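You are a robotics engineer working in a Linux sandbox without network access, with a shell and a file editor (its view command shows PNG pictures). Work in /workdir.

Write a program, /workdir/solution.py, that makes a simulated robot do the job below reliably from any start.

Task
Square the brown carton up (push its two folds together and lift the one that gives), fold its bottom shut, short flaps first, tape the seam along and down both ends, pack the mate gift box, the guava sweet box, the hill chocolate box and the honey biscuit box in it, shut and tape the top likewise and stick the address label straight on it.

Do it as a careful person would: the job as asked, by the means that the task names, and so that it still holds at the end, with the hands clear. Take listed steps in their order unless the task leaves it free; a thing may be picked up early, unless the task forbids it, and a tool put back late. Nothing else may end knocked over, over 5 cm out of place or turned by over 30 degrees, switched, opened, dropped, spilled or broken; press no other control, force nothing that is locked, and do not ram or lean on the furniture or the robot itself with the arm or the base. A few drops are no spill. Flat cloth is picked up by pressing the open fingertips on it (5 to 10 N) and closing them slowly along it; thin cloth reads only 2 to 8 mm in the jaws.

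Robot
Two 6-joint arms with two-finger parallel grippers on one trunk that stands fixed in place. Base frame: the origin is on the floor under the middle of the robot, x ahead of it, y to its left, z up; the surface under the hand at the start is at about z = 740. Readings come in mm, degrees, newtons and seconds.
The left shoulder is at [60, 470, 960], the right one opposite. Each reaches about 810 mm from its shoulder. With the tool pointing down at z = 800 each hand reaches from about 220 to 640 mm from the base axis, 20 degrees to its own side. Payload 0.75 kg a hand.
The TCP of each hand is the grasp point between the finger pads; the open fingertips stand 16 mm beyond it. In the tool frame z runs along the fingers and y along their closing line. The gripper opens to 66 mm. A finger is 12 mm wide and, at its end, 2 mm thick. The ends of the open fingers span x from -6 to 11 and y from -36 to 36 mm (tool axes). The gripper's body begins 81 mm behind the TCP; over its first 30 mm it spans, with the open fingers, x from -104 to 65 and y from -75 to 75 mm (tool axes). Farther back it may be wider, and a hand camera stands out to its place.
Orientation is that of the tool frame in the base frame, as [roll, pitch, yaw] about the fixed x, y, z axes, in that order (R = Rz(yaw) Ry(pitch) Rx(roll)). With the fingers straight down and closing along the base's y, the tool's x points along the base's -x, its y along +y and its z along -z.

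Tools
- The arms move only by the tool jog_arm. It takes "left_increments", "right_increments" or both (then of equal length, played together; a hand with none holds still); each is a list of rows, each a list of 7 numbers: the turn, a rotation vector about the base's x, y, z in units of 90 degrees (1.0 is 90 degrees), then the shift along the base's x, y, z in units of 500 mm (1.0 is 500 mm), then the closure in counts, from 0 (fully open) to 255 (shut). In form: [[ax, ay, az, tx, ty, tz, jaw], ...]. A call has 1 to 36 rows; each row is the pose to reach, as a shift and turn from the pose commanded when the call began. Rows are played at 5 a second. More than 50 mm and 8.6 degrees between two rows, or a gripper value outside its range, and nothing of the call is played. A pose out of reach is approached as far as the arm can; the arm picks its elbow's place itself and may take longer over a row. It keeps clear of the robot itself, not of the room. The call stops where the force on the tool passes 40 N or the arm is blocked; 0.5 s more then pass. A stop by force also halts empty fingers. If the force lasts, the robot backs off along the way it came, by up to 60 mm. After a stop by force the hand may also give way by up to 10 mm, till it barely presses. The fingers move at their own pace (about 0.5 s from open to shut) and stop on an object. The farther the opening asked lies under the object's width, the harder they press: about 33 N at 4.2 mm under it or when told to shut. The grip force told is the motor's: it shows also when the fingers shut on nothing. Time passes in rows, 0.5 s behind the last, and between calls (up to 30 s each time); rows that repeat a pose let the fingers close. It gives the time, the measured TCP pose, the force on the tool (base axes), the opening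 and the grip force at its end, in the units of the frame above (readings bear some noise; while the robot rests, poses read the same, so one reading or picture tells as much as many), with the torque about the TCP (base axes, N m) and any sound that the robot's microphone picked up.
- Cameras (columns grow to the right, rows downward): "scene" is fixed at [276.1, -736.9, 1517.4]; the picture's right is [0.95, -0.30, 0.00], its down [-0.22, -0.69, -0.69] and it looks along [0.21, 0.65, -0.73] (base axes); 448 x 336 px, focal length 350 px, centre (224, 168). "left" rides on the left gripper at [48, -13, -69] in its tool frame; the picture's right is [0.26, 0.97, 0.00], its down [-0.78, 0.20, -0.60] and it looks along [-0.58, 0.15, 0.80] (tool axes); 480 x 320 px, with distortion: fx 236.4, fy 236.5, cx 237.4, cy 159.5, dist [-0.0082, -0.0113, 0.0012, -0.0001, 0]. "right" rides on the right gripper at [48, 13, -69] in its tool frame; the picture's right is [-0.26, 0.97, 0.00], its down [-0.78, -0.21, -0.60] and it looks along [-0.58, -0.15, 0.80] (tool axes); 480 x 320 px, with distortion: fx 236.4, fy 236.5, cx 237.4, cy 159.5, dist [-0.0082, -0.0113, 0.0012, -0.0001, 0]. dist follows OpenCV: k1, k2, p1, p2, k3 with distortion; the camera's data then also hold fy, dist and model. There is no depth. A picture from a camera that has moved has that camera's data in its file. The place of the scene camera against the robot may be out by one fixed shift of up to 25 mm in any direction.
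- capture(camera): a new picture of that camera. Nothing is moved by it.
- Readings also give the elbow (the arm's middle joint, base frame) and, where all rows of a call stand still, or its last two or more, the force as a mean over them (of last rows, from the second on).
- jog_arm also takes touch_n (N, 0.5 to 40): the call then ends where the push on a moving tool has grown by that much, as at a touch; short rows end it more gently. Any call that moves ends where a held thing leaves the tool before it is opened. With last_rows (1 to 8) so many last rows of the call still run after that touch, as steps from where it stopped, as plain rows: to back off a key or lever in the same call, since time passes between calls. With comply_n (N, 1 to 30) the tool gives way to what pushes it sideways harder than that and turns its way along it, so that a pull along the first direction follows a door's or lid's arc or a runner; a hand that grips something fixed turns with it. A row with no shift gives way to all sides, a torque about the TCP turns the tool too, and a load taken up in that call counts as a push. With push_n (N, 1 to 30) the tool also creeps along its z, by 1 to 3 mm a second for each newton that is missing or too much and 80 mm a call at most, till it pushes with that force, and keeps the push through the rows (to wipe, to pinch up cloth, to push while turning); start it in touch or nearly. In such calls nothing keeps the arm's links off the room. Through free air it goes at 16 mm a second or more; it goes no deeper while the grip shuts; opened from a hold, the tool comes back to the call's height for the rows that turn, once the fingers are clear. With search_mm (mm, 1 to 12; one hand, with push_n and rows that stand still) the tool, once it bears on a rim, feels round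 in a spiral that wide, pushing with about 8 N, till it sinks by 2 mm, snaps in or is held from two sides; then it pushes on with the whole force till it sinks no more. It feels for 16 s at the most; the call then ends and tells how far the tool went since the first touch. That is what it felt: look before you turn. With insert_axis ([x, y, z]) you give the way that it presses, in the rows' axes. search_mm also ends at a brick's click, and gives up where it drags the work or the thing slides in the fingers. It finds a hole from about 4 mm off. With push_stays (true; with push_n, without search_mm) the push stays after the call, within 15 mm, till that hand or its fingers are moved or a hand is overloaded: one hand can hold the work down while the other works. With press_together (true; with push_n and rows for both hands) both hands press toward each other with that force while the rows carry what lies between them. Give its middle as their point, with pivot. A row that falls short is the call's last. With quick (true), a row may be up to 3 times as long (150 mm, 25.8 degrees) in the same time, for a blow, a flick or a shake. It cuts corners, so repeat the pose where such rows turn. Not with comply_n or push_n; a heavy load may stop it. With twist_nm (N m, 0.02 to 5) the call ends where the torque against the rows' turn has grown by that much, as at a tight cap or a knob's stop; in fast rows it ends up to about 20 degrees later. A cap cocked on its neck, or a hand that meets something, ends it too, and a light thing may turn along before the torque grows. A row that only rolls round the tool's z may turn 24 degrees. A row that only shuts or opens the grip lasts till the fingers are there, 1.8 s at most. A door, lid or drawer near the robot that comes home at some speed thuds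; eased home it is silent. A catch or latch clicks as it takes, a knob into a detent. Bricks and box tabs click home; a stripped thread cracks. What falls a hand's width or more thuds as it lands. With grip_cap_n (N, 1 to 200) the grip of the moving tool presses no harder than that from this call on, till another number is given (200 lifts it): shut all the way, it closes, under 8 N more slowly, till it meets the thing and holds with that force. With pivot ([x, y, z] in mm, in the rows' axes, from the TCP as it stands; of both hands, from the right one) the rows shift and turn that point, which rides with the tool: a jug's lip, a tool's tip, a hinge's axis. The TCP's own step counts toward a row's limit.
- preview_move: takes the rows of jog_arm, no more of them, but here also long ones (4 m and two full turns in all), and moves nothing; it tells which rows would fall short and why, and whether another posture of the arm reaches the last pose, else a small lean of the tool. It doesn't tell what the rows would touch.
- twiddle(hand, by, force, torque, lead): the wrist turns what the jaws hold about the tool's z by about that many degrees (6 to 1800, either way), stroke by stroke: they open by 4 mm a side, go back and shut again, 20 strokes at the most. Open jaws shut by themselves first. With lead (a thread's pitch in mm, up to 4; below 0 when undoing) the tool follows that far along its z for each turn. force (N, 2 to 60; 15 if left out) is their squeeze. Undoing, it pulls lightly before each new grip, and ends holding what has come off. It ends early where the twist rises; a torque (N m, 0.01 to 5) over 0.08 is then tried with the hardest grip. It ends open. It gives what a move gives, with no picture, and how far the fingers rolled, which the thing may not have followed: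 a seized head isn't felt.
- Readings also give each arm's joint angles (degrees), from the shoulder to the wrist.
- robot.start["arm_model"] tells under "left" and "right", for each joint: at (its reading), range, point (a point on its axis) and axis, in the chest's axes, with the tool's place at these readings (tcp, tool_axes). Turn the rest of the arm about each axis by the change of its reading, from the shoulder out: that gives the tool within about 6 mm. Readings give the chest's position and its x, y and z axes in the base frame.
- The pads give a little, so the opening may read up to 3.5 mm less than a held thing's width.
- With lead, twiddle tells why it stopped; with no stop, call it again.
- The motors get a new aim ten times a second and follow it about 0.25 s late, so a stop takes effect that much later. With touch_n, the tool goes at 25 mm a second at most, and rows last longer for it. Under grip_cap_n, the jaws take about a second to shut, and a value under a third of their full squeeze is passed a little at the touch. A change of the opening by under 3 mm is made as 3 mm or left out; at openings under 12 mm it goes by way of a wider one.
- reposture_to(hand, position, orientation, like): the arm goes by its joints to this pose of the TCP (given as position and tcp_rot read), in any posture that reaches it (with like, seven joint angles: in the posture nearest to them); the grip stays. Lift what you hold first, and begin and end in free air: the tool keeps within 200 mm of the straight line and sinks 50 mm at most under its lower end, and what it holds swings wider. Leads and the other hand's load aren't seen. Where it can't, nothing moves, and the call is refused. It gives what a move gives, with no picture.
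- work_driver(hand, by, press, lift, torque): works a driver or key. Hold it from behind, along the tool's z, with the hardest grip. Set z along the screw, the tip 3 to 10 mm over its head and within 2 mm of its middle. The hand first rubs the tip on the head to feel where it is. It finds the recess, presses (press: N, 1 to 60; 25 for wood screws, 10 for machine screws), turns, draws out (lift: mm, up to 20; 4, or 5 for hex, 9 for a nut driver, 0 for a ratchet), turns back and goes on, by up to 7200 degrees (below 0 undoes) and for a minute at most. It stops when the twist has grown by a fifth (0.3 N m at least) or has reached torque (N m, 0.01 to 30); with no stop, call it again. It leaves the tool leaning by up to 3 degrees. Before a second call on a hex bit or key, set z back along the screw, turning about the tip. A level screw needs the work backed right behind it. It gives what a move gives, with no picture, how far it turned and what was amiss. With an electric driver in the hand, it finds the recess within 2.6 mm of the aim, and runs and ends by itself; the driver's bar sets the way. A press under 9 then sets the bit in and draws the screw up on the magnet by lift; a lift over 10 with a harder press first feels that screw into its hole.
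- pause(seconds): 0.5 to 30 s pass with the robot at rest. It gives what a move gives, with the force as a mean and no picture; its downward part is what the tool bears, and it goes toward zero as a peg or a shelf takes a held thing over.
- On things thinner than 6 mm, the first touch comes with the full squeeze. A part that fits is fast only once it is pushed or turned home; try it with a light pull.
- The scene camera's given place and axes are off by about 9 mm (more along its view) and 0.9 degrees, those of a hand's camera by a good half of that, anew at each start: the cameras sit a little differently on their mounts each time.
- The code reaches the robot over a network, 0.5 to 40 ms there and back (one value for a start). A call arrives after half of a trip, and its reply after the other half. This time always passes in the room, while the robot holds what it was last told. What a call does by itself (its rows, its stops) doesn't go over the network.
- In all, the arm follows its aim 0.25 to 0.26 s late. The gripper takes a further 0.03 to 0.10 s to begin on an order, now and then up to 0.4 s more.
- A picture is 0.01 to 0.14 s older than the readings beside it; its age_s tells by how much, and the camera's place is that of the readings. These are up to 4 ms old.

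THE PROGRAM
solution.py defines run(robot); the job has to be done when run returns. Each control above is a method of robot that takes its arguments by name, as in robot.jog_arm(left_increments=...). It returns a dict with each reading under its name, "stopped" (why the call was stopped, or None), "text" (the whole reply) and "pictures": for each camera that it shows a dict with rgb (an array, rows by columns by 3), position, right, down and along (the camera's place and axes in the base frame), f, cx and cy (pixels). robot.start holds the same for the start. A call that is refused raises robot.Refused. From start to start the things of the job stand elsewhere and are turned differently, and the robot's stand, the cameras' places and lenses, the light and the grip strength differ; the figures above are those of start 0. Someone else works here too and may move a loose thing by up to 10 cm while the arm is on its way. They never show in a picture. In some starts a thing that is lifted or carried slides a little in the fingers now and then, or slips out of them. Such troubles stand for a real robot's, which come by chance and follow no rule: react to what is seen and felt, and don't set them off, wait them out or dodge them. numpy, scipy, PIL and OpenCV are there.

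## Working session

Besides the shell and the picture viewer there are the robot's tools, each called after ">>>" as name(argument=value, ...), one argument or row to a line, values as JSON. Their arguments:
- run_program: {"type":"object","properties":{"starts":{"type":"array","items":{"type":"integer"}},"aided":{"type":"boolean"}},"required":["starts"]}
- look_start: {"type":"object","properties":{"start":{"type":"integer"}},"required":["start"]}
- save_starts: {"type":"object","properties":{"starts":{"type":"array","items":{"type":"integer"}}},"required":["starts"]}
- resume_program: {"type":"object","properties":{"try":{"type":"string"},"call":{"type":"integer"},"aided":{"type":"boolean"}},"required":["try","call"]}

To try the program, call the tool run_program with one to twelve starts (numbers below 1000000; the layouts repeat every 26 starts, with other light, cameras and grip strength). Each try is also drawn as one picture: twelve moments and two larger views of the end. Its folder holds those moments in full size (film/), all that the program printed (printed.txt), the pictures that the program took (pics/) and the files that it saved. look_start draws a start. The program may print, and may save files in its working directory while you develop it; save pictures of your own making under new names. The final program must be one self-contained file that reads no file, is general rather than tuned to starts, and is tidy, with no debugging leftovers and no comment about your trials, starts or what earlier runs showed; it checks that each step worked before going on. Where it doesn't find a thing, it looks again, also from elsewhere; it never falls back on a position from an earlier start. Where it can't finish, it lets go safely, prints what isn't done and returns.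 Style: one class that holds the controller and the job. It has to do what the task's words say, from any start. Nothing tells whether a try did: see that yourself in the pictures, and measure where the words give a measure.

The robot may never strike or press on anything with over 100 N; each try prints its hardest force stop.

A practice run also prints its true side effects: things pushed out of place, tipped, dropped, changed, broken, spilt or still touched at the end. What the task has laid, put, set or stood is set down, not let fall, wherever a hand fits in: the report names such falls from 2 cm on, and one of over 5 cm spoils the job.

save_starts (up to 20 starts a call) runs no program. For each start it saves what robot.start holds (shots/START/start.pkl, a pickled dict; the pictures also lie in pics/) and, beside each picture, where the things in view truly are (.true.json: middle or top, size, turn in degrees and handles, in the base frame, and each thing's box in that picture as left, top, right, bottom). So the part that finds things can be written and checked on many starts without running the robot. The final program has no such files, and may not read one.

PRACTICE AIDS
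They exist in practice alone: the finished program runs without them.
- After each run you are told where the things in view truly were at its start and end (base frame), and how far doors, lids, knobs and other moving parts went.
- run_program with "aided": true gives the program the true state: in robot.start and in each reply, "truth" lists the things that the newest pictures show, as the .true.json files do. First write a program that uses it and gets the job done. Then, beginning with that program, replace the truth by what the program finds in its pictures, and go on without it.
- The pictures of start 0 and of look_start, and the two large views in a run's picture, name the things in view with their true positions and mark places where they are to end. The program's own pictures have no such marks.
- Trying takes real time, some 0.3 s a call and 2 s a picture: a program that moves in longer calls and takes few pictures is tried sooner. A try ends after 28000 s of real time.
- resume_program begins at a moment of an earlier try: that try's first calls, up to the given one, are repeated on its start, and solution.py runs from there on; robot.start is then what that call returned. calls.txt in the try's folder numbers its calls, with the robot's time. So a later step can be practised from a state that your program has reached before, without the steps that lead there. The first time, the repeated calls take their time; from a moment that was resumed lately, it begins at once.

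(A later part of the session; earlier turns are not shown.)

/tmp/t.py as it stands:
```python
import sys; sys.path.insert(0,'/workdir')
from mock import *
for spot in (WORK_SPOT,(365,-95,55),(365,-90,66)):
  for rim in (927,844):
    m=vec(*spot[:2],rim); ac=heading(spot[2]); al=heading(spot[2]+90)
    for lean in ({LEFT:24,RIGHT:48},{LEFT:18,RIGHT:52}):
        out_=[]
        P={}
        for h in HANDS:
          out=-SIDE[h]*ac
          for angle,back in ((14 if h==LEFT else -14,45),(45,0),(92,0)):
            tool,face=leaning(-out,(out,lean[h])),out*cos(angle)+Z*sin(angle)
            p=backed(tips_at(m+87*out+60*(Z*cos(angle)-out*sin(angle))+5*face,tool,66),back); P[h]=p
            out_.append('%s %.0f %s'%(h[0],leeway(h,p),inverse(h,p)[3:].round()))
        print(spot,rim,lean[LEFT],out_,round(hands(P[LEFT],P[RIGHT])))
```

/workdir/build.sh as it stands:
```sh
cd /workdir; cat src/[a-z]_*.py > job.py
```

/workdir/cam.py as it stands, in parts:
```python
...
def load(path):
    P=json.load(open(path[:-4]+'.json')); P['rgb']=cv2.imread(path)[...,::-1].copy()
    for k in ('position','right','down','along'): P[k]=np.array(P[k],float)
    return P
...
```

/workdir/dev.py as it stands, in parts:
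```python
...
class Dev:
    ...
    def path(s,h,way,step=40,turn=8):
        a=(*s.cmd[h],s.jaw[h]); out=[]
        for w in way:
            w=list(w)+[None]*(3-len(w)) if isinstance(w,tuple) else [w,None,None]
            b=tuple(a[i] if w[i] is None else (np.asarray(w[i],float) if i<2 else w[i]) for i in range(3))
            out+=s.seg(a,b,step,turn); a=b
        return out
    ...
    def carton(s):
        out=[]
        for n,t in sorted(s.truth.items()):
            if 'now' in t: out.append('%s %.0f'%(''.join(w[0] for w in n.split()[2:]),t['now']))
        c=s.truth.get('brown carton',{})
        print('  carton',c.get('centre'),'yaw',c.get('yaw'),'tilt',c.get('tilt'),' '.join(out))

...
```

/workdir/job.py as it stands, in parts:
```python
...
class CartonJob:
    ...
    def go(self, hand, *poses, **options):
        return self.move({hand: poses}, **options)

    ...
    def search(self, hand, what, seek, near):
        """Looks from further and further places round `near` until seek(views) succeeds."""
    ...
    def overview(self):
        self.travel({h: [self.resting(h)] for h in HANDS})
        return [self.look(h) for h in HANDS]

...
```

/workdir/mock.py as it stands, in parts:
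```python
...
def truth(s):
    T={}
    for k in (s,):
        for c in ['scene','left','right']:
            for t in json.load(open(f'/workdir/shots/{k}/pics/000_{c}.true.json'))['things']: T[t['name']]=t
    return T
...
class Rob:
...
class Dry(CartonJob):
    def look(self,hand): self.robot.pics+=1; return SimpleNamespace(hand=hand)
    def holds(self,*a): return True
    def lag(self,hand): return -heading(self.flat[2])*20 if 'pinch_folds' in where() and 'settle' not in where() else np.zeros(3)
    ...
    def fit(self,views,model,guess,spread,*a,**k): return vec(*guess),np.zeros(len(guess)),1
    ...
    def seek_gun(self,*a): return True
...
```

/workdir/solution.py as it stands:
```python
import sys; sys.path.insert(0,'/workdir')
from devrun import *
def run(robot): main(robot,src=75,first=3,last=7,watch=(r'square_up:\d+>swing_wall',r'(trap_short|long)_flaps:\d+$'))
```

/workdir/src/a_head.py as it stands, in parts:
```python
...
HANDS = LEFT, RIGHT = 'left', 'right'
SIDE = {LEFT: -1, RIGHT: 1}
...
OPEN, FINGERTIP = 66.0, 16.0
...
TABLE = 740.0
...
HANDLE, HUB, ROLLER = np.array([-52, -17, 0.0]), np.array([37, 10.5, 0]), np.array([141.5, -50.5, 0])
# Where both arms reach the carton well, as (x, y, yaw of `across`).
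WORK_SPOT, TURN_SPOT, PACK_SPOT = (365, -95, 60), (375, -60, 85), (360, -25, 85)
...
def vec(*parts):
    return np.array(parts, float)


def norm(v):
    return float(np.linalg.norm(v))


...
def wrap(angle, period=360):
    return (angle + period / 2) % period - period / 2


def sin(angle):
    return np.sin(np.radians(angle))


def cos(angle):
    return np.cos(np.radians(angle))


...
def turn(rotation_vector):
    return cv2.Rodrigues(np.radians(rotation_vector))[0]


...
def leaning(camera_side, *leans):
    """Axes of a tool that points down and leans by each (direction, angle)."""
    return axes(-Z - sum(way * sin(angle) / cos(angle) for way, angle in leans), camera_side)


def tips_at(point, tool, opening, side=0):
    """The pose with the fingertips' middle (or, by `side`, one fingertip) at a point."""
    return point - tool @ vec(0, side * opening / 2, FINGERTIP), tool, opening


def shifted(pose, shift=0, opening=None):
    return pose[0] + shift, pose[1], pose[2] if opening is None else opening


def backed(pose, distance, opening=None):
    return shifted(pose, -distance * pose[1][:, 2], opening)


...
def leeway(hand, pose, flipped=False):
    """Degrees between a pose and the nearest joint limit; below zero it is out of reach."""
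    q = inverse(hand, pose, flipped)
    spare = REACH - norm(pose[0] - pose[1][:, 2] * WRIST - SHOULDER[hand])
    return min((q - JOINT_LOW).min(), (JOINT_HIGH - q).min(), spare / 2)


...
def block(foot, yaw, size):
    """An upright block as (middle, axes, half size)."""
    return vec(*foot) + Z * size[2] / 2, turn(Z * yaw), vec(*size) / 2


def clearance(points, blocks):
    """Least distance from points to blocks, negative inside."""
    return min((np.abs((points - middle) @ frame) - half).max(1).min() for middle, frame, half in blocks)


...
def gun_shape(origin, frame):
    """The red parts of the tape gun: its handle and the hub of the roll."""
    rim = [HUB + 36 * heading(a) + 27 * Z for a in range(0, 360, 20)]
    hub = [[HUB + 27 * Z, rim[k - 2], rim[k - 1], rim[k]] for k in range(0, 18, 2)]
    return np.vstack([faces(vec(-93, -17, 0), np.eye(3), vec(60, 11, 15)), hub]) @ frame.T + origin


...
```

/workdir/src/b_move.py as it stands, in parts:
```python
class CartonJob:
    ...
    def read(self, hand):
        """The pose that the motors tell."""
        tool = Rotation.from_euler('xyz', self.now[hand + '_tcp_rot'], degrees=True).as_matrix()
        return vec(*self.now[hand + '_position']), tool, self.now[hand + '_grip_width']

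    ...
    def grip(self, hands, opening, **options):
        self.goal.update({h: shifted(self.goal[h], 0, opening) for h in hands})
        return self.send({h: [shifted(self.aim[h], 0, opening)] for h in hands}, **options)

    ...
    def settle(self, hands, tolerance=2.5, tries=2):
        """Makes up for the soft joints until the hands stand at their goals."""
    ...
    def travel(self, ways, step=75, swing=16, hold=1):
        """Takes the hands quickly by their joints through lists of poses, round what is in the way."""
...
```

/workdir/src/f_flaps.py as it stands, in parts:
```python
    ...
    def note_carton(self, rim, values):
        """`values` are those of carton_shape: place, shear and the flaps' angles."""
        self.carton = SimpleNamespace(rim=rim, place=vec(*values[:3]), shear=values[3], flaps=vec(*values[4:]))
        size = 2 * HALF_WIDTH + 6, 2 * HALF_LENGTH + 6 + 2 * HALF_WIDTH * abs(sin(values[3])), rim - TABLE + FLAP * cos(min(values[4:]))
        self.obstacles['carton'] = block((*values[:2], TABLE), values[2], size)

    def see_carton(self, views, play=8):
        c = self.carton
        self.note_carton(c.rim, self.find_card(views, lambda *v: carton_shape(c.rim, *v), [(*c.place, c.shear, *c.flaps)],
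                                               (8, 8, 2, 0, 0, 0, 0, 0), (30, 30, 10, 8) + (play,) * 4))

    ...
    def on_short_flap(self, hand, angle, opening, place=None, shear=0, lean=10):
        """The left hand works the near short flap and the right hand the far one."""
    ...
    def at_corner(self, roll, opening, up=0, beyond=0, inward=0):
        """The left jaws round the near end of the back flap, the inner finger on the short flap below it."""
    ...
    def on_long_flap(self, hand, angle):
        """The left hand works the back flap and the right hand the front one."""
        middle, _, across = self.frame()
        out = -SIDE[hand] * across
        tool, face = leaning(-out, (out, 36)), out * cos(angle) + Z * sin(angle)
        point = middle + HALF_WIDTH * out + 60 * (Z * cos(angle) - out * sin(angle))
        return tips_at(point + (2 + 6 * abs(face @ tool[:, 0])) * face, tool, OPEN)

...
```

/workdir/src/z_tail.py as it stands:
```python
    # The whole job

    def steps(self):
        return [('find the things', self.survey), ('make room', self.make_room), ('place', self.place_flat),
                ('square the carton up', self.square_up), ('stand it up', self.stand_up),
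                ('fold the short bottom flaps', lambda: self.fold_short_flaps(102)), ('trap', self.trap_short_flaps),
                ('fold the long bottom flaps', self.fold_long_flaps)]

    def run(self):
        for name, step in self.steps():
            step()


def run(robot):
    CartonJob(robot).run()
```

```bash
cd /workdir; sed -i 's/({LEFT:24,RIGHT:48},{LEFT:18,RIGHT:52})/({LEFT:46,RIGHT:26},{LEFT:52,RIGHT:20})/' /tmp/t.py; python3 /tmp/t.py
```

```text
(365, -95, 60) 927 46 ['l 0 [ 45.  89. 100.]', 'l 2 [ 45.  81. 100.]', 'l 5 [46. 75. 98.]', 'r 15 [  9.  56. 160.]', 'r 12 [  8.  47. 163.]', 'r 12 [  8.  40. 163.]'] 35
(365, -95, 60) 927 52 ['l 5 [52. 87. 95.]', 'l 6 [52. 79. 95.]', 'l 8 [53. 73. 92.]', 'r 12 [  6.  64. 163.]', 'r 9 [  5.  55. 166.]', 'r 9 [  5.  48. 166.]'] 36
(365, -95, 60) 844 46 ['l 12 [47. 79. 89.]', 'l 11 [47. 72. 90.]', 'l 10 [49. 67. 89.]', 'r 19 [ 11.  40. 156.]', 'r 16 [ 11.  31. 159.]', 'r 18 [ 13.  25. 157.]'] 35
(365, -95, 60) 844 52 ['l 15 [53. 78. 84.]', 'l 14 [55. 71. 85.]', 'l 13 [56. 67. 83.]', 'r 14 [  7.  47. 161.]', 'r 11 [  6.  40. 164.]', 'r 12 [  7.  34. 163.]'] 36
(365, -95, 55) 927 46 ['l -22 [ 47. 102. 106.]', 'l -10 [ 45.  91. 103.]', 'l -3 [45. 83. 98.]', 'r 4 [  4.  55. 171.]', 'r 3 [  4.  46. 172.]', 'r 3 [  4.  39. 172.]'] 35
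(365, -95, 55) 927 52 ['l -12 [ 53.  98. 101.]', 'l -3 [52. 87. 97.]', 'l -0 [52. 81. 93.]', 'r 3 [  3.  63. 172.]', 'r 2 [  2.  54. 173.]', 'r 2 [  2.  48. 173.]'] 36
(365, -95, 55) 844 46 ['l 1 [46. 87. 90.]', 'l 2 [46. 79. 91.]', 'l 3 [47. 74. 89.]', 'r 6 [  5.  39. 169.]', 'r 5 [  5.  30. 170.]', 'r 5 [  6.  24. 170.]'] 35
(365, -95, 55) 844 52 ['l 3 [52. 86. 86.]', 'l 4 [53. 78. 86.]', 'l 4 [54. 74. 84.]', 'r 4 [  3.  47. 171.]', 'r 2 [  3.  39. 173.]', 'r 3 [  3.  33. 172.]'] 36
(365, -90, 66) 927 46 ['l 15 [45. 80. 99.]', 'l 14 [ 45.  72. 100.]', 'l 15 [46. 67. 98.]', 'r 26 [ 13.  58. 149.]', 'r 22 [ 12.  48. 153.]', 'r 22 [ 13.  41. 153.]'] 35
(365, -90, 66) 927 52 ['l 20 [52. 78. 93.]', 'l 18 [53. 70. 94.]', 'l 20 [54. 65. 91.]', 'r 22 [  9.  65. 153.]', 'r 18 [  8.  56. 157.]', 'r 18 [  8.  49. 157.]'] 36
(365, -90, 66) 844 46 ['l 27 [48. 70. 89.]', 'l 23 [49. 63. 90.]', 'l 20 [51. 59. 88.]', 'r 32 [ 17.  42. 143.]', 'r 28 [ 16.  33. 147.]', 'r 30 [ 19.  27. 145.]'] 35
(365, -90, 66) 844 52 ['l 31 [55. 70. 82.]', 'l 25 [57. 63. 84.]', 'l 20 [59. 59. 81.]', 'r 25 [ 11.  49. 150.]', 'r 21 [ 10.  41. 154.]', 'r 21 [ 11.  35. 154.]'] 36
```

```bash
cd /workdir; tail -32 runs/061_start13/calls.txt | cut -c1-250; python3 - <<'E'
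import cv2,numpy as np
r='runs/061_start13/'
ims=[cv2.imread(r+n+'.png') for n in ('c0','c1','c2')]+[cv2.resize(cv2.imread('runs/057_start13/b2.png'),(480,320))]
cv2.imwrite('view/a.png',cv2.resize(np.vstack([np.hstack(ims[:2]),np.hstack(ims[2:])]),None,fx=1.5,fy=1.5,interpolation=cv2.INTER_CUBIC))
E
```

```text
164 223.6 s jog_arm
165 223.6 s capture
166 226.7 s jog_arm
167 226.7 s capture
168 228.2 s jog_arm
169 228.3 s capture
170 229.6 s jog_arm
171 229.6 s capture
172 231.3 s jog_arm
173 231.3 s capture
174 233.0 s jog_arm
175 233.0 s capture
176 235.0 s jog_arm
177 235.0 s capture
178 236.9 s jog_arm
179 236.9 s capture
180 238.8 s jog_arm
181 238.8 s capture
182 240.6 s jog_arm
183 241.5 s jog_arm
184 246.1 s jog_arm
185 246.1 s capture
186 250.6 s jog_arm
187 250.6 s capture
188 257.8 s jog_arm
189 259.7 s jog_arm
190 262.0 s jog_arm
191 263.8 s jog_arm
192 265.7 s jog_arm
193 265.7 s capture
194 271.0 s jog_arm
195 271.0 s capture
```

View /workdir/view/a.png

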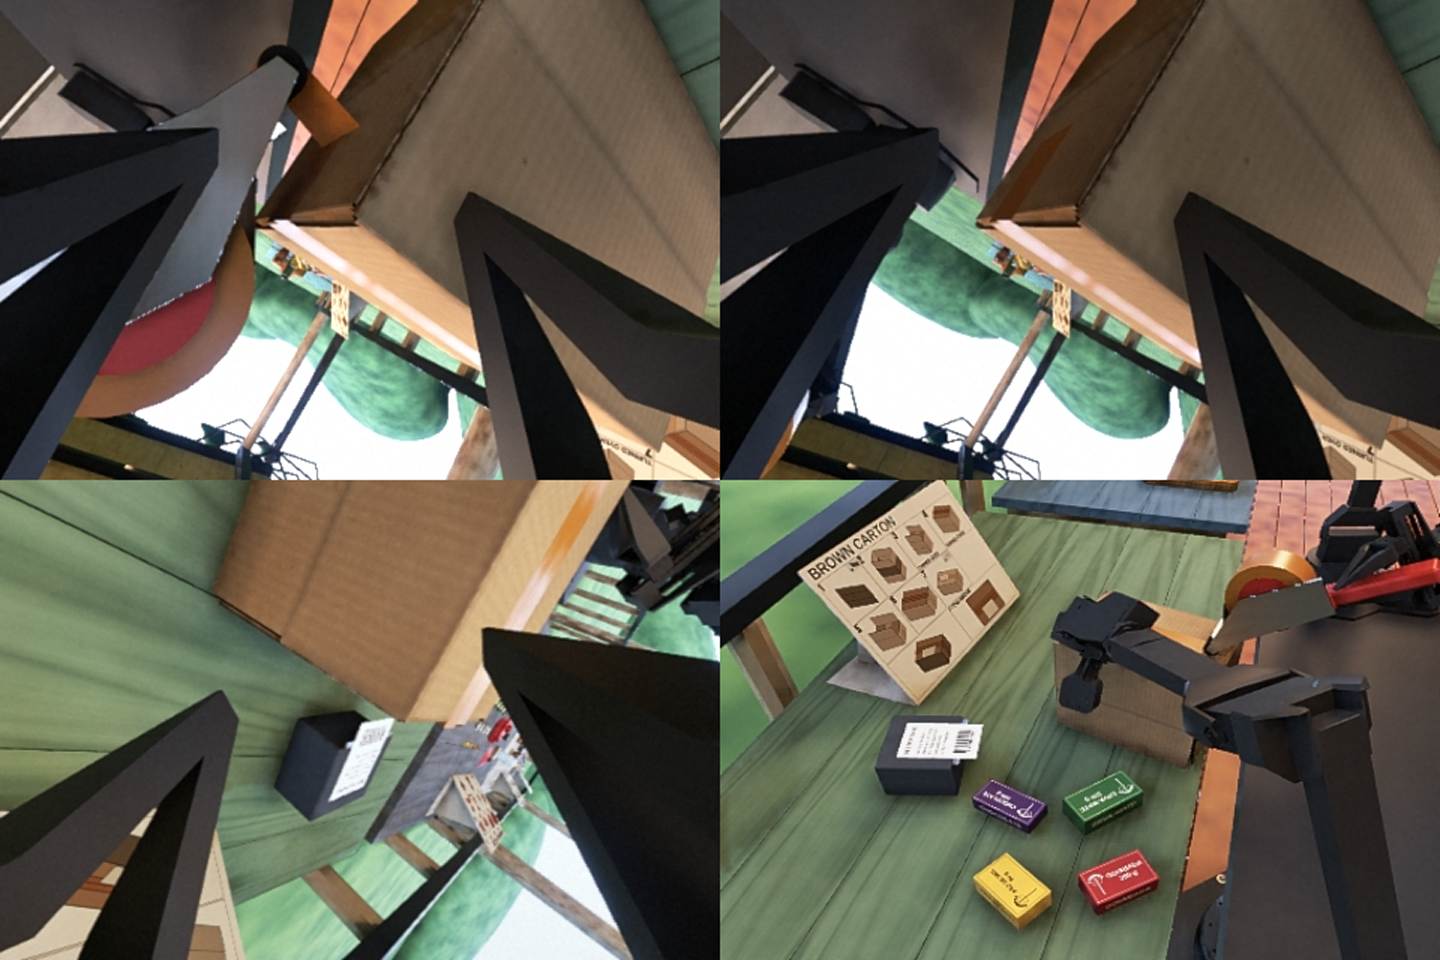

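```bash
cd /workdir; cat > /tmp/t.py <<'E'
import sys; sys.path.insert(0,'/workdir')
from mock import *
for n in range(26):
    T=truth(n); 
    if n==0: print(list(T))
    print(n,[(k[:8],t['centre'],t.get('size'),t.get('yaw'),t.get('tilt')) for k,t in T.items() if 'leaf' in k or 'gun' in k or 'stand' in k],T.get('label feeder',{}).get('centre'))
E
python3 /tmp/t.py | sed 's/\.0//g'
```

```text
['brown carton', 'mate gift box', 'brown carton inside', 'guava sweet box', 'hill chocolate box', 'honey biscuit box', 'address label', 'brown carton left bottom flap', 'brown carton front bottom flap', 'brown carton left wall', 'label feeder', 'brown carton back bottom flap', 'brown carton left top flap', 'brown carton front top flap', 'brown carton back wall', 'brown carton right bottom flap']
0 [] [616, 80, 777]
1 [] None
2 [] [640, -33, 777]
3 [] None
4 [] None
5 [] [663, 125, 777]
6 [] None
7 [('leaflet', [736, -223, 873], [420, 193, 265], -108, 0)] None
8 [('red tape', [520, -660, 769], [307, 125, 58], 8, 0)] None
9 [] [575, 112, 777]
10 [] [602, 81, 777]
11 [] None
12 [] [681, 161, 777]
13 [] [638, 121, 777]
14 [] [646, 111, 777]
15 [] None
16 [] [516, 180, 777]
17 [('leaflet', [749, -350, 873], [420, 193, 265], -90, 0)] None
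18 [] [566, 80, 777]
19 [] [616, -40, 777]
20 [] [655, 132, 777]
21 [] None
22 [('leaflet', [724, -285, 873], [420, 193, 265], -90, 0), ('red tape', [439, -550, 769], [307, 125, 58], 19, 0)] None
23 [] [639, 110, 777]
24 [] [633, 129, 777]
25 [('leaflet', [721, -262, 873], [420, 193, 265], -92, 0)] [564, 155, 777]
```

```bash
cd /workdir; cat > src/g_tape.py <<'E'

    # Taping

    def on_handle(self, up, opening):
        """The right hand on the handle of the gun where it lies."""
        frame = turn(Z * self.gun[2])
        return vec(*self.gun[:2], TABLE + 29 + up) + frame @ HANDLE, frame @ turn(Y * -36) @ turn(X * 180), opening

    def rolling(self, distance, up, tilt, aside=0):
        """The right hand with the gun's roller at a place by the seam, and its handle raised by `tilt`."""
        middle, along, across = self.frame()
        frame = np.column_stack([-along * cos(tilt) - Z * sin(tilt), Z * cos(tilt) - along * sin(tilt), -across])
        roller = middle + distance * along + aside * across + (up + 2) * Z
        return roller + frame @ (vec(*self.gun_grip[:3]) - ROLLER), frame @ turn(Y * -self.gun_grip[3]) @ turn(X * 180), 0

    def held_gun(self, grip, pose):
        """Origin and axes of the gun in a hand, from the place of the TCP on it and the angle it has sagged to."""
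        frame = pose[1] @ turn(X * 180) @ turn(Y * grip[3])
        return pose[0] - frame @ grip[:3], frame

    def take_gun(self):
        for _ in range(5):
            if self.gun is None:
                self.search(RIGHT, 'tape gun', lambda views: self.seek_gun(views, self.cells[..., 1] < -250), vec(450, -520, 0))
            before = self.gun
            self.travel({RIGHT: [self.on_handle(140, OPEN)]})
            if not self.seek_gun([self.look(RIGHT)], np.linalg.norm(self.cells[..., :2] - before[:2], axis=2) < 240):
                self.gun = None
            elif norm(self.gun[:2] - before[:2]) < 25 and abs(wrap(self.gun[2] - before[2])) < 12:
                self.go(RIGHT, self.on_handle(42, 56))
                self.settle([RIGHT])
                self.go(RIGHT, self.on_handle(0, 56), step=15)
                self.settle([RIGHT], tries=1)
                self.grip([RIGHT], 0)
                if self.holds(RIGHT, 23, 3) and not self.go(RIGHT, self.on_handle(70, 0), step=12):
                    self.gun_grip = vec(-56, -17, -2, 51)
                    origin, frame = self.held_gun(self.gun_grip, (np.zeros(3), np.eye(3)))
                    self.load[RIGHT] = GUN_HULL @ frame.T + origin
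                    del self.obstacles['gun']
                    self.go(RIGHT, self.on_handle(170, 0), step=25)
                    return
                self.go(RIGHT, self.on_handle(0, 0), self.on_handle(0, 56), self.on_handle(60, 56), step=15)
        raise RuntimeError('the tape gun is not to be gripped')

    def put_gun(self):
        self.travel({RIGHT: [self.on_handle(170, 0)]}, step=50, swing=10)
        self.go(RIGHT, self.on_handle(75, 0))
        self.go(RIGHT, self.on_handle(0, 0), step=12, hold=1)
        self.grip([RIGHT], 56)
        self.load[RIGHT] = np.zeros((0, 3))
        self.go(RIGHT, self.on_handle(110, 56), step=25)
        self.obstacles['gun'] = block((*self.gun[:2], TABLE), self.gun[2], (307, 125, 58))

    def see_gun(self, view):
        """Finds how the gun sits in the fingers."""
        pose = self.pose(RIGHT)
        values, _, agree = self.fit([view], lambda v: [('red', gun_shape(*self.held_gun(v, pose)))], self.gun_grip, (6, 1, 4, 4), (16, 8, 4, 3))

    def astride(self, up):
        """The left hand with a fingertip on each long flap."""
        middle, along, _ = self.frame()
        return tips_at(middle + 62 * along + (up + 2) * Z, leaning(-along, (along, 38)), OPEN)

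    def beside_seam(self, up):
        """The left hand with both fingertips on the back flap, clear of the tape."""
        middle, along, across = self.frame()
        return tips_at(middle + 20 * along + 70 * across + (up + 2) * Z, leaning(-across, (across, 45)), 56)

    def tape(self):
        """Rolls the tape up the far end, along the seam and down the near end, while the left hand holds the carton."""
        self.take_gun()
        self.travel({RIGHT: [self.rolling(-175, 30, 86, -60)]}, step=50, swing=10)
        views = [self.look(h) for h in HANDS]
        self.see_gun(views[1])
        self.see_carton(views[:1])
        self.travel({LEFT: [self.astride(75)]})
        self.go(LEFT, self.astride(40), self.astride(-12), step=15)
        self.go(RIGHT, self.rolling(-160, -10, 86), self.rolling(-158, -52, 86))
        self.settle([RIGHT])
        self.go(RIGHT, self.rolling(-124, -52, 86), step=10, hold=1)
        self.go(RIGHT, *(self.rolling(*a) for a in ((-123, -4, 84), (-115, 6, 76), (-98, 4, 70), (-62, 2, 66))), step=10, swing=4)
        self.go(RIGHT, shifted(self.goal[RIGHT], -self.lag(RIGHT) * (.7, .7, 0)))
        self.go(LEFT, self.astride(15), shifted(self.astride(40), 40 * self.frame()[2]), self.beside_seam(35), swing=8)
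        self.go(LEFT, self.beside_seam(-12), step=12)
        self.go(RIGHT, *(self.rolling(*a) for a in ((-30, 2, 60), (40, 2, 52), (120, 2, 44), (138, 2, 40))), step=14, swing=4)
        self.go(RIGHT, *(self.rolling(*a) for a in ((124, -8, 40), (116, -16, 40), (116, -48, 44))), step=7, swing=4, hold=1)
        self.heard = ''
        for way in (150, -48, 54), (165, -30, 60), (175, 0, 60), (180, 40, 60), (180, 90, 60), (180, 130, 60):
            self.go(RIGHT, self.rolling(*way), step=15)
            if 'snap' in self.heard:
                break
        self.go(RIGHT, self.rolling(175, 70, 60), self.rolling(175, 70, 60, -120))
        self.go(LEFT, self.beside_seam(50))
        self.put_gun()
        self.note_carton(self.carton.rim, (*self.carton.place, 0, 90, 90, 90, 90))
        self.see_carton(self.overview())
E
python3 - <<'E'
p='/workdir/src/a_head.py'; s=open(p).read()
s=s.replace("# Where both arms reach","""GUN_HULL = np.array([(x, y, z) for x, y in ((153, -58), (60, -48), (-153, -28), (-153, -6), (-5, 45), (37, 63), (80, 45)) for z in (-29, 29)])
# Where both arms reach""")
open(p,'w').write(s)
p='/workdir/src/z_tail.py'; s=open(p).read()
s=s.replace("self.fold_long_flaps)]","self.fold_long_flaps), ('tape the bottom', self.tape)]")
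open(p,'w').write(s)
p='/workdir/src/f_flaps.py'; s=open(p).read()
s=s.replace("leaning(-out, (out, 36))","leaning(-out, (out, 36 - 8 * SIDE[hand]))")
open(p,'w').write(s)
E
sh build.sh
cat > /tmp/t.py <<'E'
import sys; sys.path.insert(0,'/workdir')
from mock import *
r=Rob(0); j=Dry(r); j.gun_grip=vec(-56,-17,-2,51)
def rep(spot):
    out=[]
    for rim in (927,844):
        j.note_carton(rim,(*spot,0,0,0,0,0)); d={}
        d['sh']=min(max(min(leeway(h,backed(j.on_short_flap(h,0,4,None,0,lean),48)),leeway(h,j.on_short_flap(h,0,4,None,0,lean))) for lean in (10,20)) for h in HANDS)
        d['wipe']=min(leeway(h,j.on_short_flap(h,a,30)) for h in HANDS for a in (8,46,75,102))
        d['corner']=min(leeway(LEFT,j.at_corner(*a)) for a in ((10,66,100,60,25),(10,50,-8,0,18),(72,5,-8,0,3),(48,44,12,50,14),(30,44,70,80)))
        d['long']=min(leeway(h,backed(j.on_long_flap(h,a),b)) for h in HANDS for a,b in((14 if h==LEFT else -14,45),(45,0),(92,0)))
        d['hold']=min(leeway(LEFT,p) for p in (j.astride(75),j.astride(-12),j.beside_seam(50),j.beside_seam(-12)))
        d['far']=min(leeway(RIGHT,j.rolling(*a)) for a in ((-175,30,86,-60),(-160,-10,86),(-158,-52,86),(-115,6,76)))
        d['near']=min(leeway(RIGHT,j.rolling(*a)) for a in ((40,2,52),(138,2,40),(116,-48,44),(180,130,60),(175,70,60,-120)))
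        def gun(a):
            o,f=j.held_gun(j.gun_grip,j.rolling(*a)); H=GUN_HULL; P=np.vstack([np.linspace(H[k],H[k+2],8) for k in range(4)]); return clearance(P@f.T+o,[j.obstacles['stand']])
        d['stand']=min(gun(a) for a in ((136,-52,44),(150,-48,54)))
        out.append(' '.join('%s %.0f'%kv for kv in d.items()))
    print(spot,' | '.join(out))
for spot in (WORK_SPOT,(365,-85,68),(380,-85,68),(385,-75,68),(385,-75,75),(395,-70,75),(380,-60,65),(395,-60,70),(400,-60,80)): rep(spot)
E
python3 /tmp/t.py
```

```text
(365, -95, 60) sh 10 wipe 3 corner 34 long -1 hold 12 far 29 near -14 stand 34 | sh 28 wipe 17 corner 24 long 9 hold 21 far 51 near 20 stand 8
(365, -85, 68) sh 14 wipe 3 corner 30 long 17 hold 24 far 15 near 6 stand 34 | sh 32 wipe 18 corner 21 long 22 hold 28 far 36 near 35 stand 1
(380, -85, 68) sh 11 wipe 1 corner 30 long 11 hold 22 far 10 near 7 stand 41 | sh 28 wipe 11 corner 21 long 19 hold 26 far 30 near 35 stand 9
(385, -75, 68) sh 14 wipe 1 corner 32 long 13 hold 25 far 6 near 3 stand 46 | sh 31 wipe 6 corner 22 long 21 hold 26 far 26 near 32 stand 13
(385, -75, 75) sh 12 wipe -22 corner 26 long 23 hold 17 far -6 near 18 stand 43 | sh 30 wipe -5 corner 17 long 25 hold 28 far 15 near 48 stand 9
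(395, -70, 75) sh 7 wipe -22 corner 27 long 21 hold 18 far -22 near 16 stand 47 | sh 25 wipe -22 corner 18 long 24 hold 28 far 9 near 46 stand 19
(380, -60, 65) sh 20 wipe 4 corner 36 long 13 hold 26 far 9 near -22 stand 42 | sh 39 wipe 10 corner 26 long 22 hold 27 far 30 near 19 stand 11
(395, -60, 70) sh 11 wipe -22 corner 32 long 17 hold 29 far -4 near 2 stand 49 | sh 29 wipe -5 corner 23 long 23 hold 28 far 16 near 31 stand 19
(400, -60, 80) sh -3 wipe -27 corner 25 long 30 hold 15 far -22 near 23 stand 51 | sh 14 wipe -22 corner 16 long 27 hold 27 far -3 near 53 stand 19
```

```bash
cd /workdir; cut -c1-200 runs/062_start13/printed.txt; cut -c1-200 runs/065_start13/printed.txt; ls runs/06[6-9]*; tail -25 runs/069_start13/solution.py
```

```text
#193 start back [378.0, 42.0, 876.0] None None bbf 90 btf 0 bw 89 fbf 90 ltf -0 rbf 93 rtf 0
[389.  -43.8 850. ] [-0.1  1.   0. ]
#195 repost l p [370.2 118.1 912.4] e [-2.3 -0.8 -4.4] [ 0.6 -0.2 -0.5] F [ 0.9 -1.6  1.7] w 66.0 q [ 30  18 122 100  48  44]
#196 repost r p [ 401.4 -209.5  909.3] e [-4.1 -3.1 -7.5] [-1.2  1.3 -0.2] F [-5.  -1.1  1.9] w 50.8 q [ 13  22 116  76  67  49]
#197  l p [373.   95.4 848.2] e [-2.6  6.3 -8.6] [1.  1.2 0.5] F [-4.1  3.8  2.8] w 66.0 q [ 34  29 119 110  48  34]
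#197  r p [ 398.4 -180.1  850.2] e [-4.  -3.5 -6.6] [-0.7  1.3 -0.1] F [-3.9 -1.4  2.9] w 65.8 q [ 17  31 115  84  63  39]
#198 near back [378.0, 42.0, 876.0] None None bbf 90 btf 0 bw 89 fbf 90 lbf 90 lw 91 rbf 93 rtf 0
#199  l p [390.2  67.  837.1] e [  9.8  25.7 -19.7] [2.7 1.1 2.2] F [-7.9 21.4  2.4] w 66.0 q [ 37  33 113 112  43  37]
#199  r p [ 409.4 -156.7  844.3] e [ 11.8 -27.9 -12.5] [-1.9  0.4 -2.2] F [ -4.4 -19.1   2.6] w 65.8 q [ 21  33 112  87  59  41]
#200 sq back [382.0, 38.0, 876.0] None None bbf 90 btf 0 bw 89 fbf 90 lbf 90 lw 91 rbf 93 rtf 0 rw 91
#201  l p [402.   53.3 917.4] e [ 19.4  27.  -35.9] [3.6 2.1 3.3] F [-0.1 16.6 -8.5] w 66.0 q [ 33  31 105 101  58  48]
#201  r p [ 384.1 -168.3  941.2] e [ 16.7 -22.  -12.1] [-1.3  1.2 -3.3] F [  3.4 -15.9  -0.9] w 65.5 q [ 20  16 128 106  63  36]
#202 0 back [386.0, 22.0, 889.0] None None bbf 90 btf 0 bw 89 fbf 90 lbf 90 ltf -0 lw 91 rbf 93
#203  l p [407.9  53.6 938.4] e [ 25.3  26.9 -11.6] [1.4 1.7 3.9] F [-4.  18.6  3.2] w 65.8 q [ 32  35 105 114  70  -7]
#203  r p [ 381.1 -167.   941.6] e [ 13.7 -20.3  -8.4] [-0.6  1.9 -3.5] F [ -5.2 -17.4   2.7] w 65.8 q [ 20  23 130 115  77 -19]
#204 -45 back [404.0, 25.0, 920.0] None None bbf 90 btf 0 bw 89 fbf 90 rbf 93 rtf 0 rw 91
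#205  l p [410.2  54.2 936.8] e [ 27.6  27.5 -13.2] [1.4 1.9 4.2] F [-3.2 19.7  1.1] w 65.5 q [ 32  35 105 114  70 -52]
#205  r p [ 382.  -167.4  942.1] e [ 14.6 -20.7  -7.9] [-0.6  1.9 -3.5] F [ -4.2 -18.1   1.4] w 65.8 q [ 20  23 129 115  77 -64]
#206 -90 back [412.0, 26.0, 931.0] None None bbf 90 btf 0 bw 89 fbf 90 rbf 91 rtf 0 rw 91
#207  l p [411.   55.1 935.6] e [ 28.4  28.4 -14.4] [1.7 2.1 4.2] F [-0.3 18.6 -0.1] w 65.5 q [ 31  35 105 113  70 -97]
#207  r p [ 380.9 -167.2  941.8] e [ 13.5 -20.5  -8.2] [-0.7  1.6 -3.1] F [ -3.9 -19.1   1.7] w 66.0 q [  20   23  129  115   77 -109]
#208 -135 front [398.0, -145.0, 944.0] 178.0 89 bbf 90 btf 0 bw 89 fbf 90 ftf 0 ltf 1 rtf 0 rw 91
#209  l p [410.7  56.5 923.8] e [ 28.1  30.2 -29.5] [2.9 2.7 4.3] F [ 5.2 13.3 -6.2] w 65.8 q [  32   31  104  101   58 -131]
#209  r p [ 373.3 -161.   937.7] e [  5.9 -14.7 -15.6] [-1.3  1.9 -1.6] F [ -0.6 -12.8  -3.2] w 66.0 q [  22   17  128  105   63 -144]
#210 -180 front [383.0, -140.0, 946.0] 176.0 95 bbf 90 btf 0 bw 89 fbf 90 ftf 0 lw 91 rbf 90 rtf 0 rw 91
#211  l p [401.8  53.  821.1] e [ 19.3  27.5 -14.9] [1.9 1.  3.1] F [-3.  16.7  3.9] w 66.0 q [  34   42  102  101   52 -140]
#211  r p [ 372.7 -164.4  825.5] e [  5.2 -18.9 -10.5] [-1.6  1.  -2.2] F [ -5.1 -15.2   3.3] w 65.8 q [  23   31  127  109   57 -157]
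#212 -180 front [375.0, -145.0, 793.0] 174.0 90 bbf 90 btf 1 bw 89 fbf 90 ftf 1 ltf 1 lw 91 rtf -0 rw 91
#213  l p [401.   52.6 806.3] e [ 18.5  27.1 -11.7] [2.  1.  2.9] F [-4.7 19.4  9.6] w 66.0 q [  34   44  102  102   53 -142]
#213  r p [ 371.5 -164.9  806. ] e [  4.  -19.4 -12. ] [-2.1  1.2 -2. ] F [ -4.6 -15.7   3.9] w 65.8 q [  23   35  126  110   58 -160]
#214 -180 front [374.0, -146.0, 792.0] 174.0 90 bbf 90 btf 1 bw 89 fbf 90 ftf 1 ltf 1 lw 91 rtf -0 rw 91
#215  l p [381.   69.3 808.9] e [-5.7 -4.  -9.1] [ 0.6  1.2 -0.4] F [ 4.5 -4.5  0.2] w 66.0 q [  33   42  106  101   57 -145]
#215  r p [ 359.5 -193.1  807.4] e [ -3.8   0.2 -10.6] [-0.8  1.4 -0.1] F [ 3.4  2.4 -6.2] w 65.8 q [  18   34  130  106   62 -162]
#216 free front [373.0, -148.0, 792.0] 174.0 90 bbf 90 btf 1 bw 89 fbf 90 ftf 1 ltf 1 lw 91 rtf -0 rw 91
#220 a0 [32.1 59.8 72.9] [ 2.8 -6.1 -1.4] [-7.3 50.5 50. ] -85.0 34 [945.0, 1013.0] R [-29.8  34.9 104.7] [-5.8 -7.8 -2.1]
#223 a1 [32.4 61.7 39.4] [ 0.5 -0.3  2.8] [-10.2  49.2  24. ] -85.0 25 [929.0, 978.0] R [-29.9  35.  104.8] [-5.9 -5.6 -2.4]
#226 a2 [40.6 61.1 10.8] [1.8 0.2 4.2] [-2.7 45.  10. ] -85.0 17 [929.0, 949.0] R [-30.   35.1 104.8] [-5.5 -5.1 -2.1]
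#230 a3 [40.9 61.3 10.1] [-0.8  1.9  4.5] [-2.8 46.  10. ] -84.0 18 [929.0, 949.0] R [-24.4  35.2   5.3] [ 2.2 -0.8 14.1]
#233 a4 [48.1 58.1  9.4] [ 0.5 -1.7  1.9] [ 4.7 41.7  9. ] -84.0 18 [928.0, 948.0] R [-6.7 28.3  6.2] [ 9.9  3.9 10.3]
#236 a5 [47.4 58.  11.1] [-1.4 -0.1  4.4] [ 5.5 43.8  5. ] -85.0 9 [928.0, 940.0] R [-5.8 28.6  5.8] [ 9.2  3.6 11.8]
#239 a6 [64.2 91.9  8.7] [ 3.8 -5.1  1.1] [ 8.  48.1  5. ] -88.0 8 [928.0, 939.0] R [ 0.  33.5  5.5] [ 5.7  3.9 11.1]
#244 a7 [104.  139.5  50.5] [ 2.6 -4.6 -3.4] [53.6 44.8  0. ] -87.0 0 [929.0, 929.0] R [53.6 34.1 82.7] [ 0.   0.5 -2.5]
runs/066_start13:
calls.txt
film
film.png
pics
printed.txt
solution.py
state.pkl

runs/067_start13:
a0.png
a1.png
a2.png
a3.png
a4.png
a5.png
calls.txt
film
film.png
pics
printed.txt
r0.png
r1.png
r2.png
r3.png
r4.png
r5.png
solution.py
state.pkl

runs/068_start13:
a2.png
a3.png
a4.png
a5.png
calls.txt
film
film.png
pics
printed.txt
solution.py
state.pkl

runs/069_start13:
cal.pkl
calls.txt
film
film.png
pics
printed.txt
solution.py
state.pkl
import sys; sys.path.insert(0,'/workdir')
from dev import *
def run(robot):
    d=Dev(robot); d.lax=1; rng=np.random.default_rng(startno()); out=[]; t0=time.time()
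    at=A(430,130,760)
    def pick(h):
        while True:
            eye=A(rng.uniform(230,560),rng.uniform(0,400) if h=='left' else rng.uniform(-330,-20),rng.uniform(960,1200))
            p,R=d.lookpose(h,eye,at,tilt=rng.uniform(20,40),roll=rng.uniform(-110,110))
            if margin(ik(h,p,R))>12 and abs(ik(h,p,R)[4])>15 and p[2]>900 and (p[1]>20 if h=='left' else p[1]<-20) and R[2,2]<0.1 and (p+R@A(-120,0,-120))[2]>880: return p,R
    for h,o in (('left','right'),('right','left')):
        d.jgo(o,A(330,-SIDE[o]*520,1100),frame(-Z,Y),quiet=True)
        for k in range(14):
            d.jgo(h,*pick(h),quiet=True); P=d.cap(h)
            out.append(dict(h=h,P=P,truth=d.last['truth'],q=d.q(h),pose=d.pose(h)))
    pickle.dump(out,open('cal.pkl','wb')); print(time.time()-t0,d.r['time_s']); print(out[0]['truth'][:2])
```

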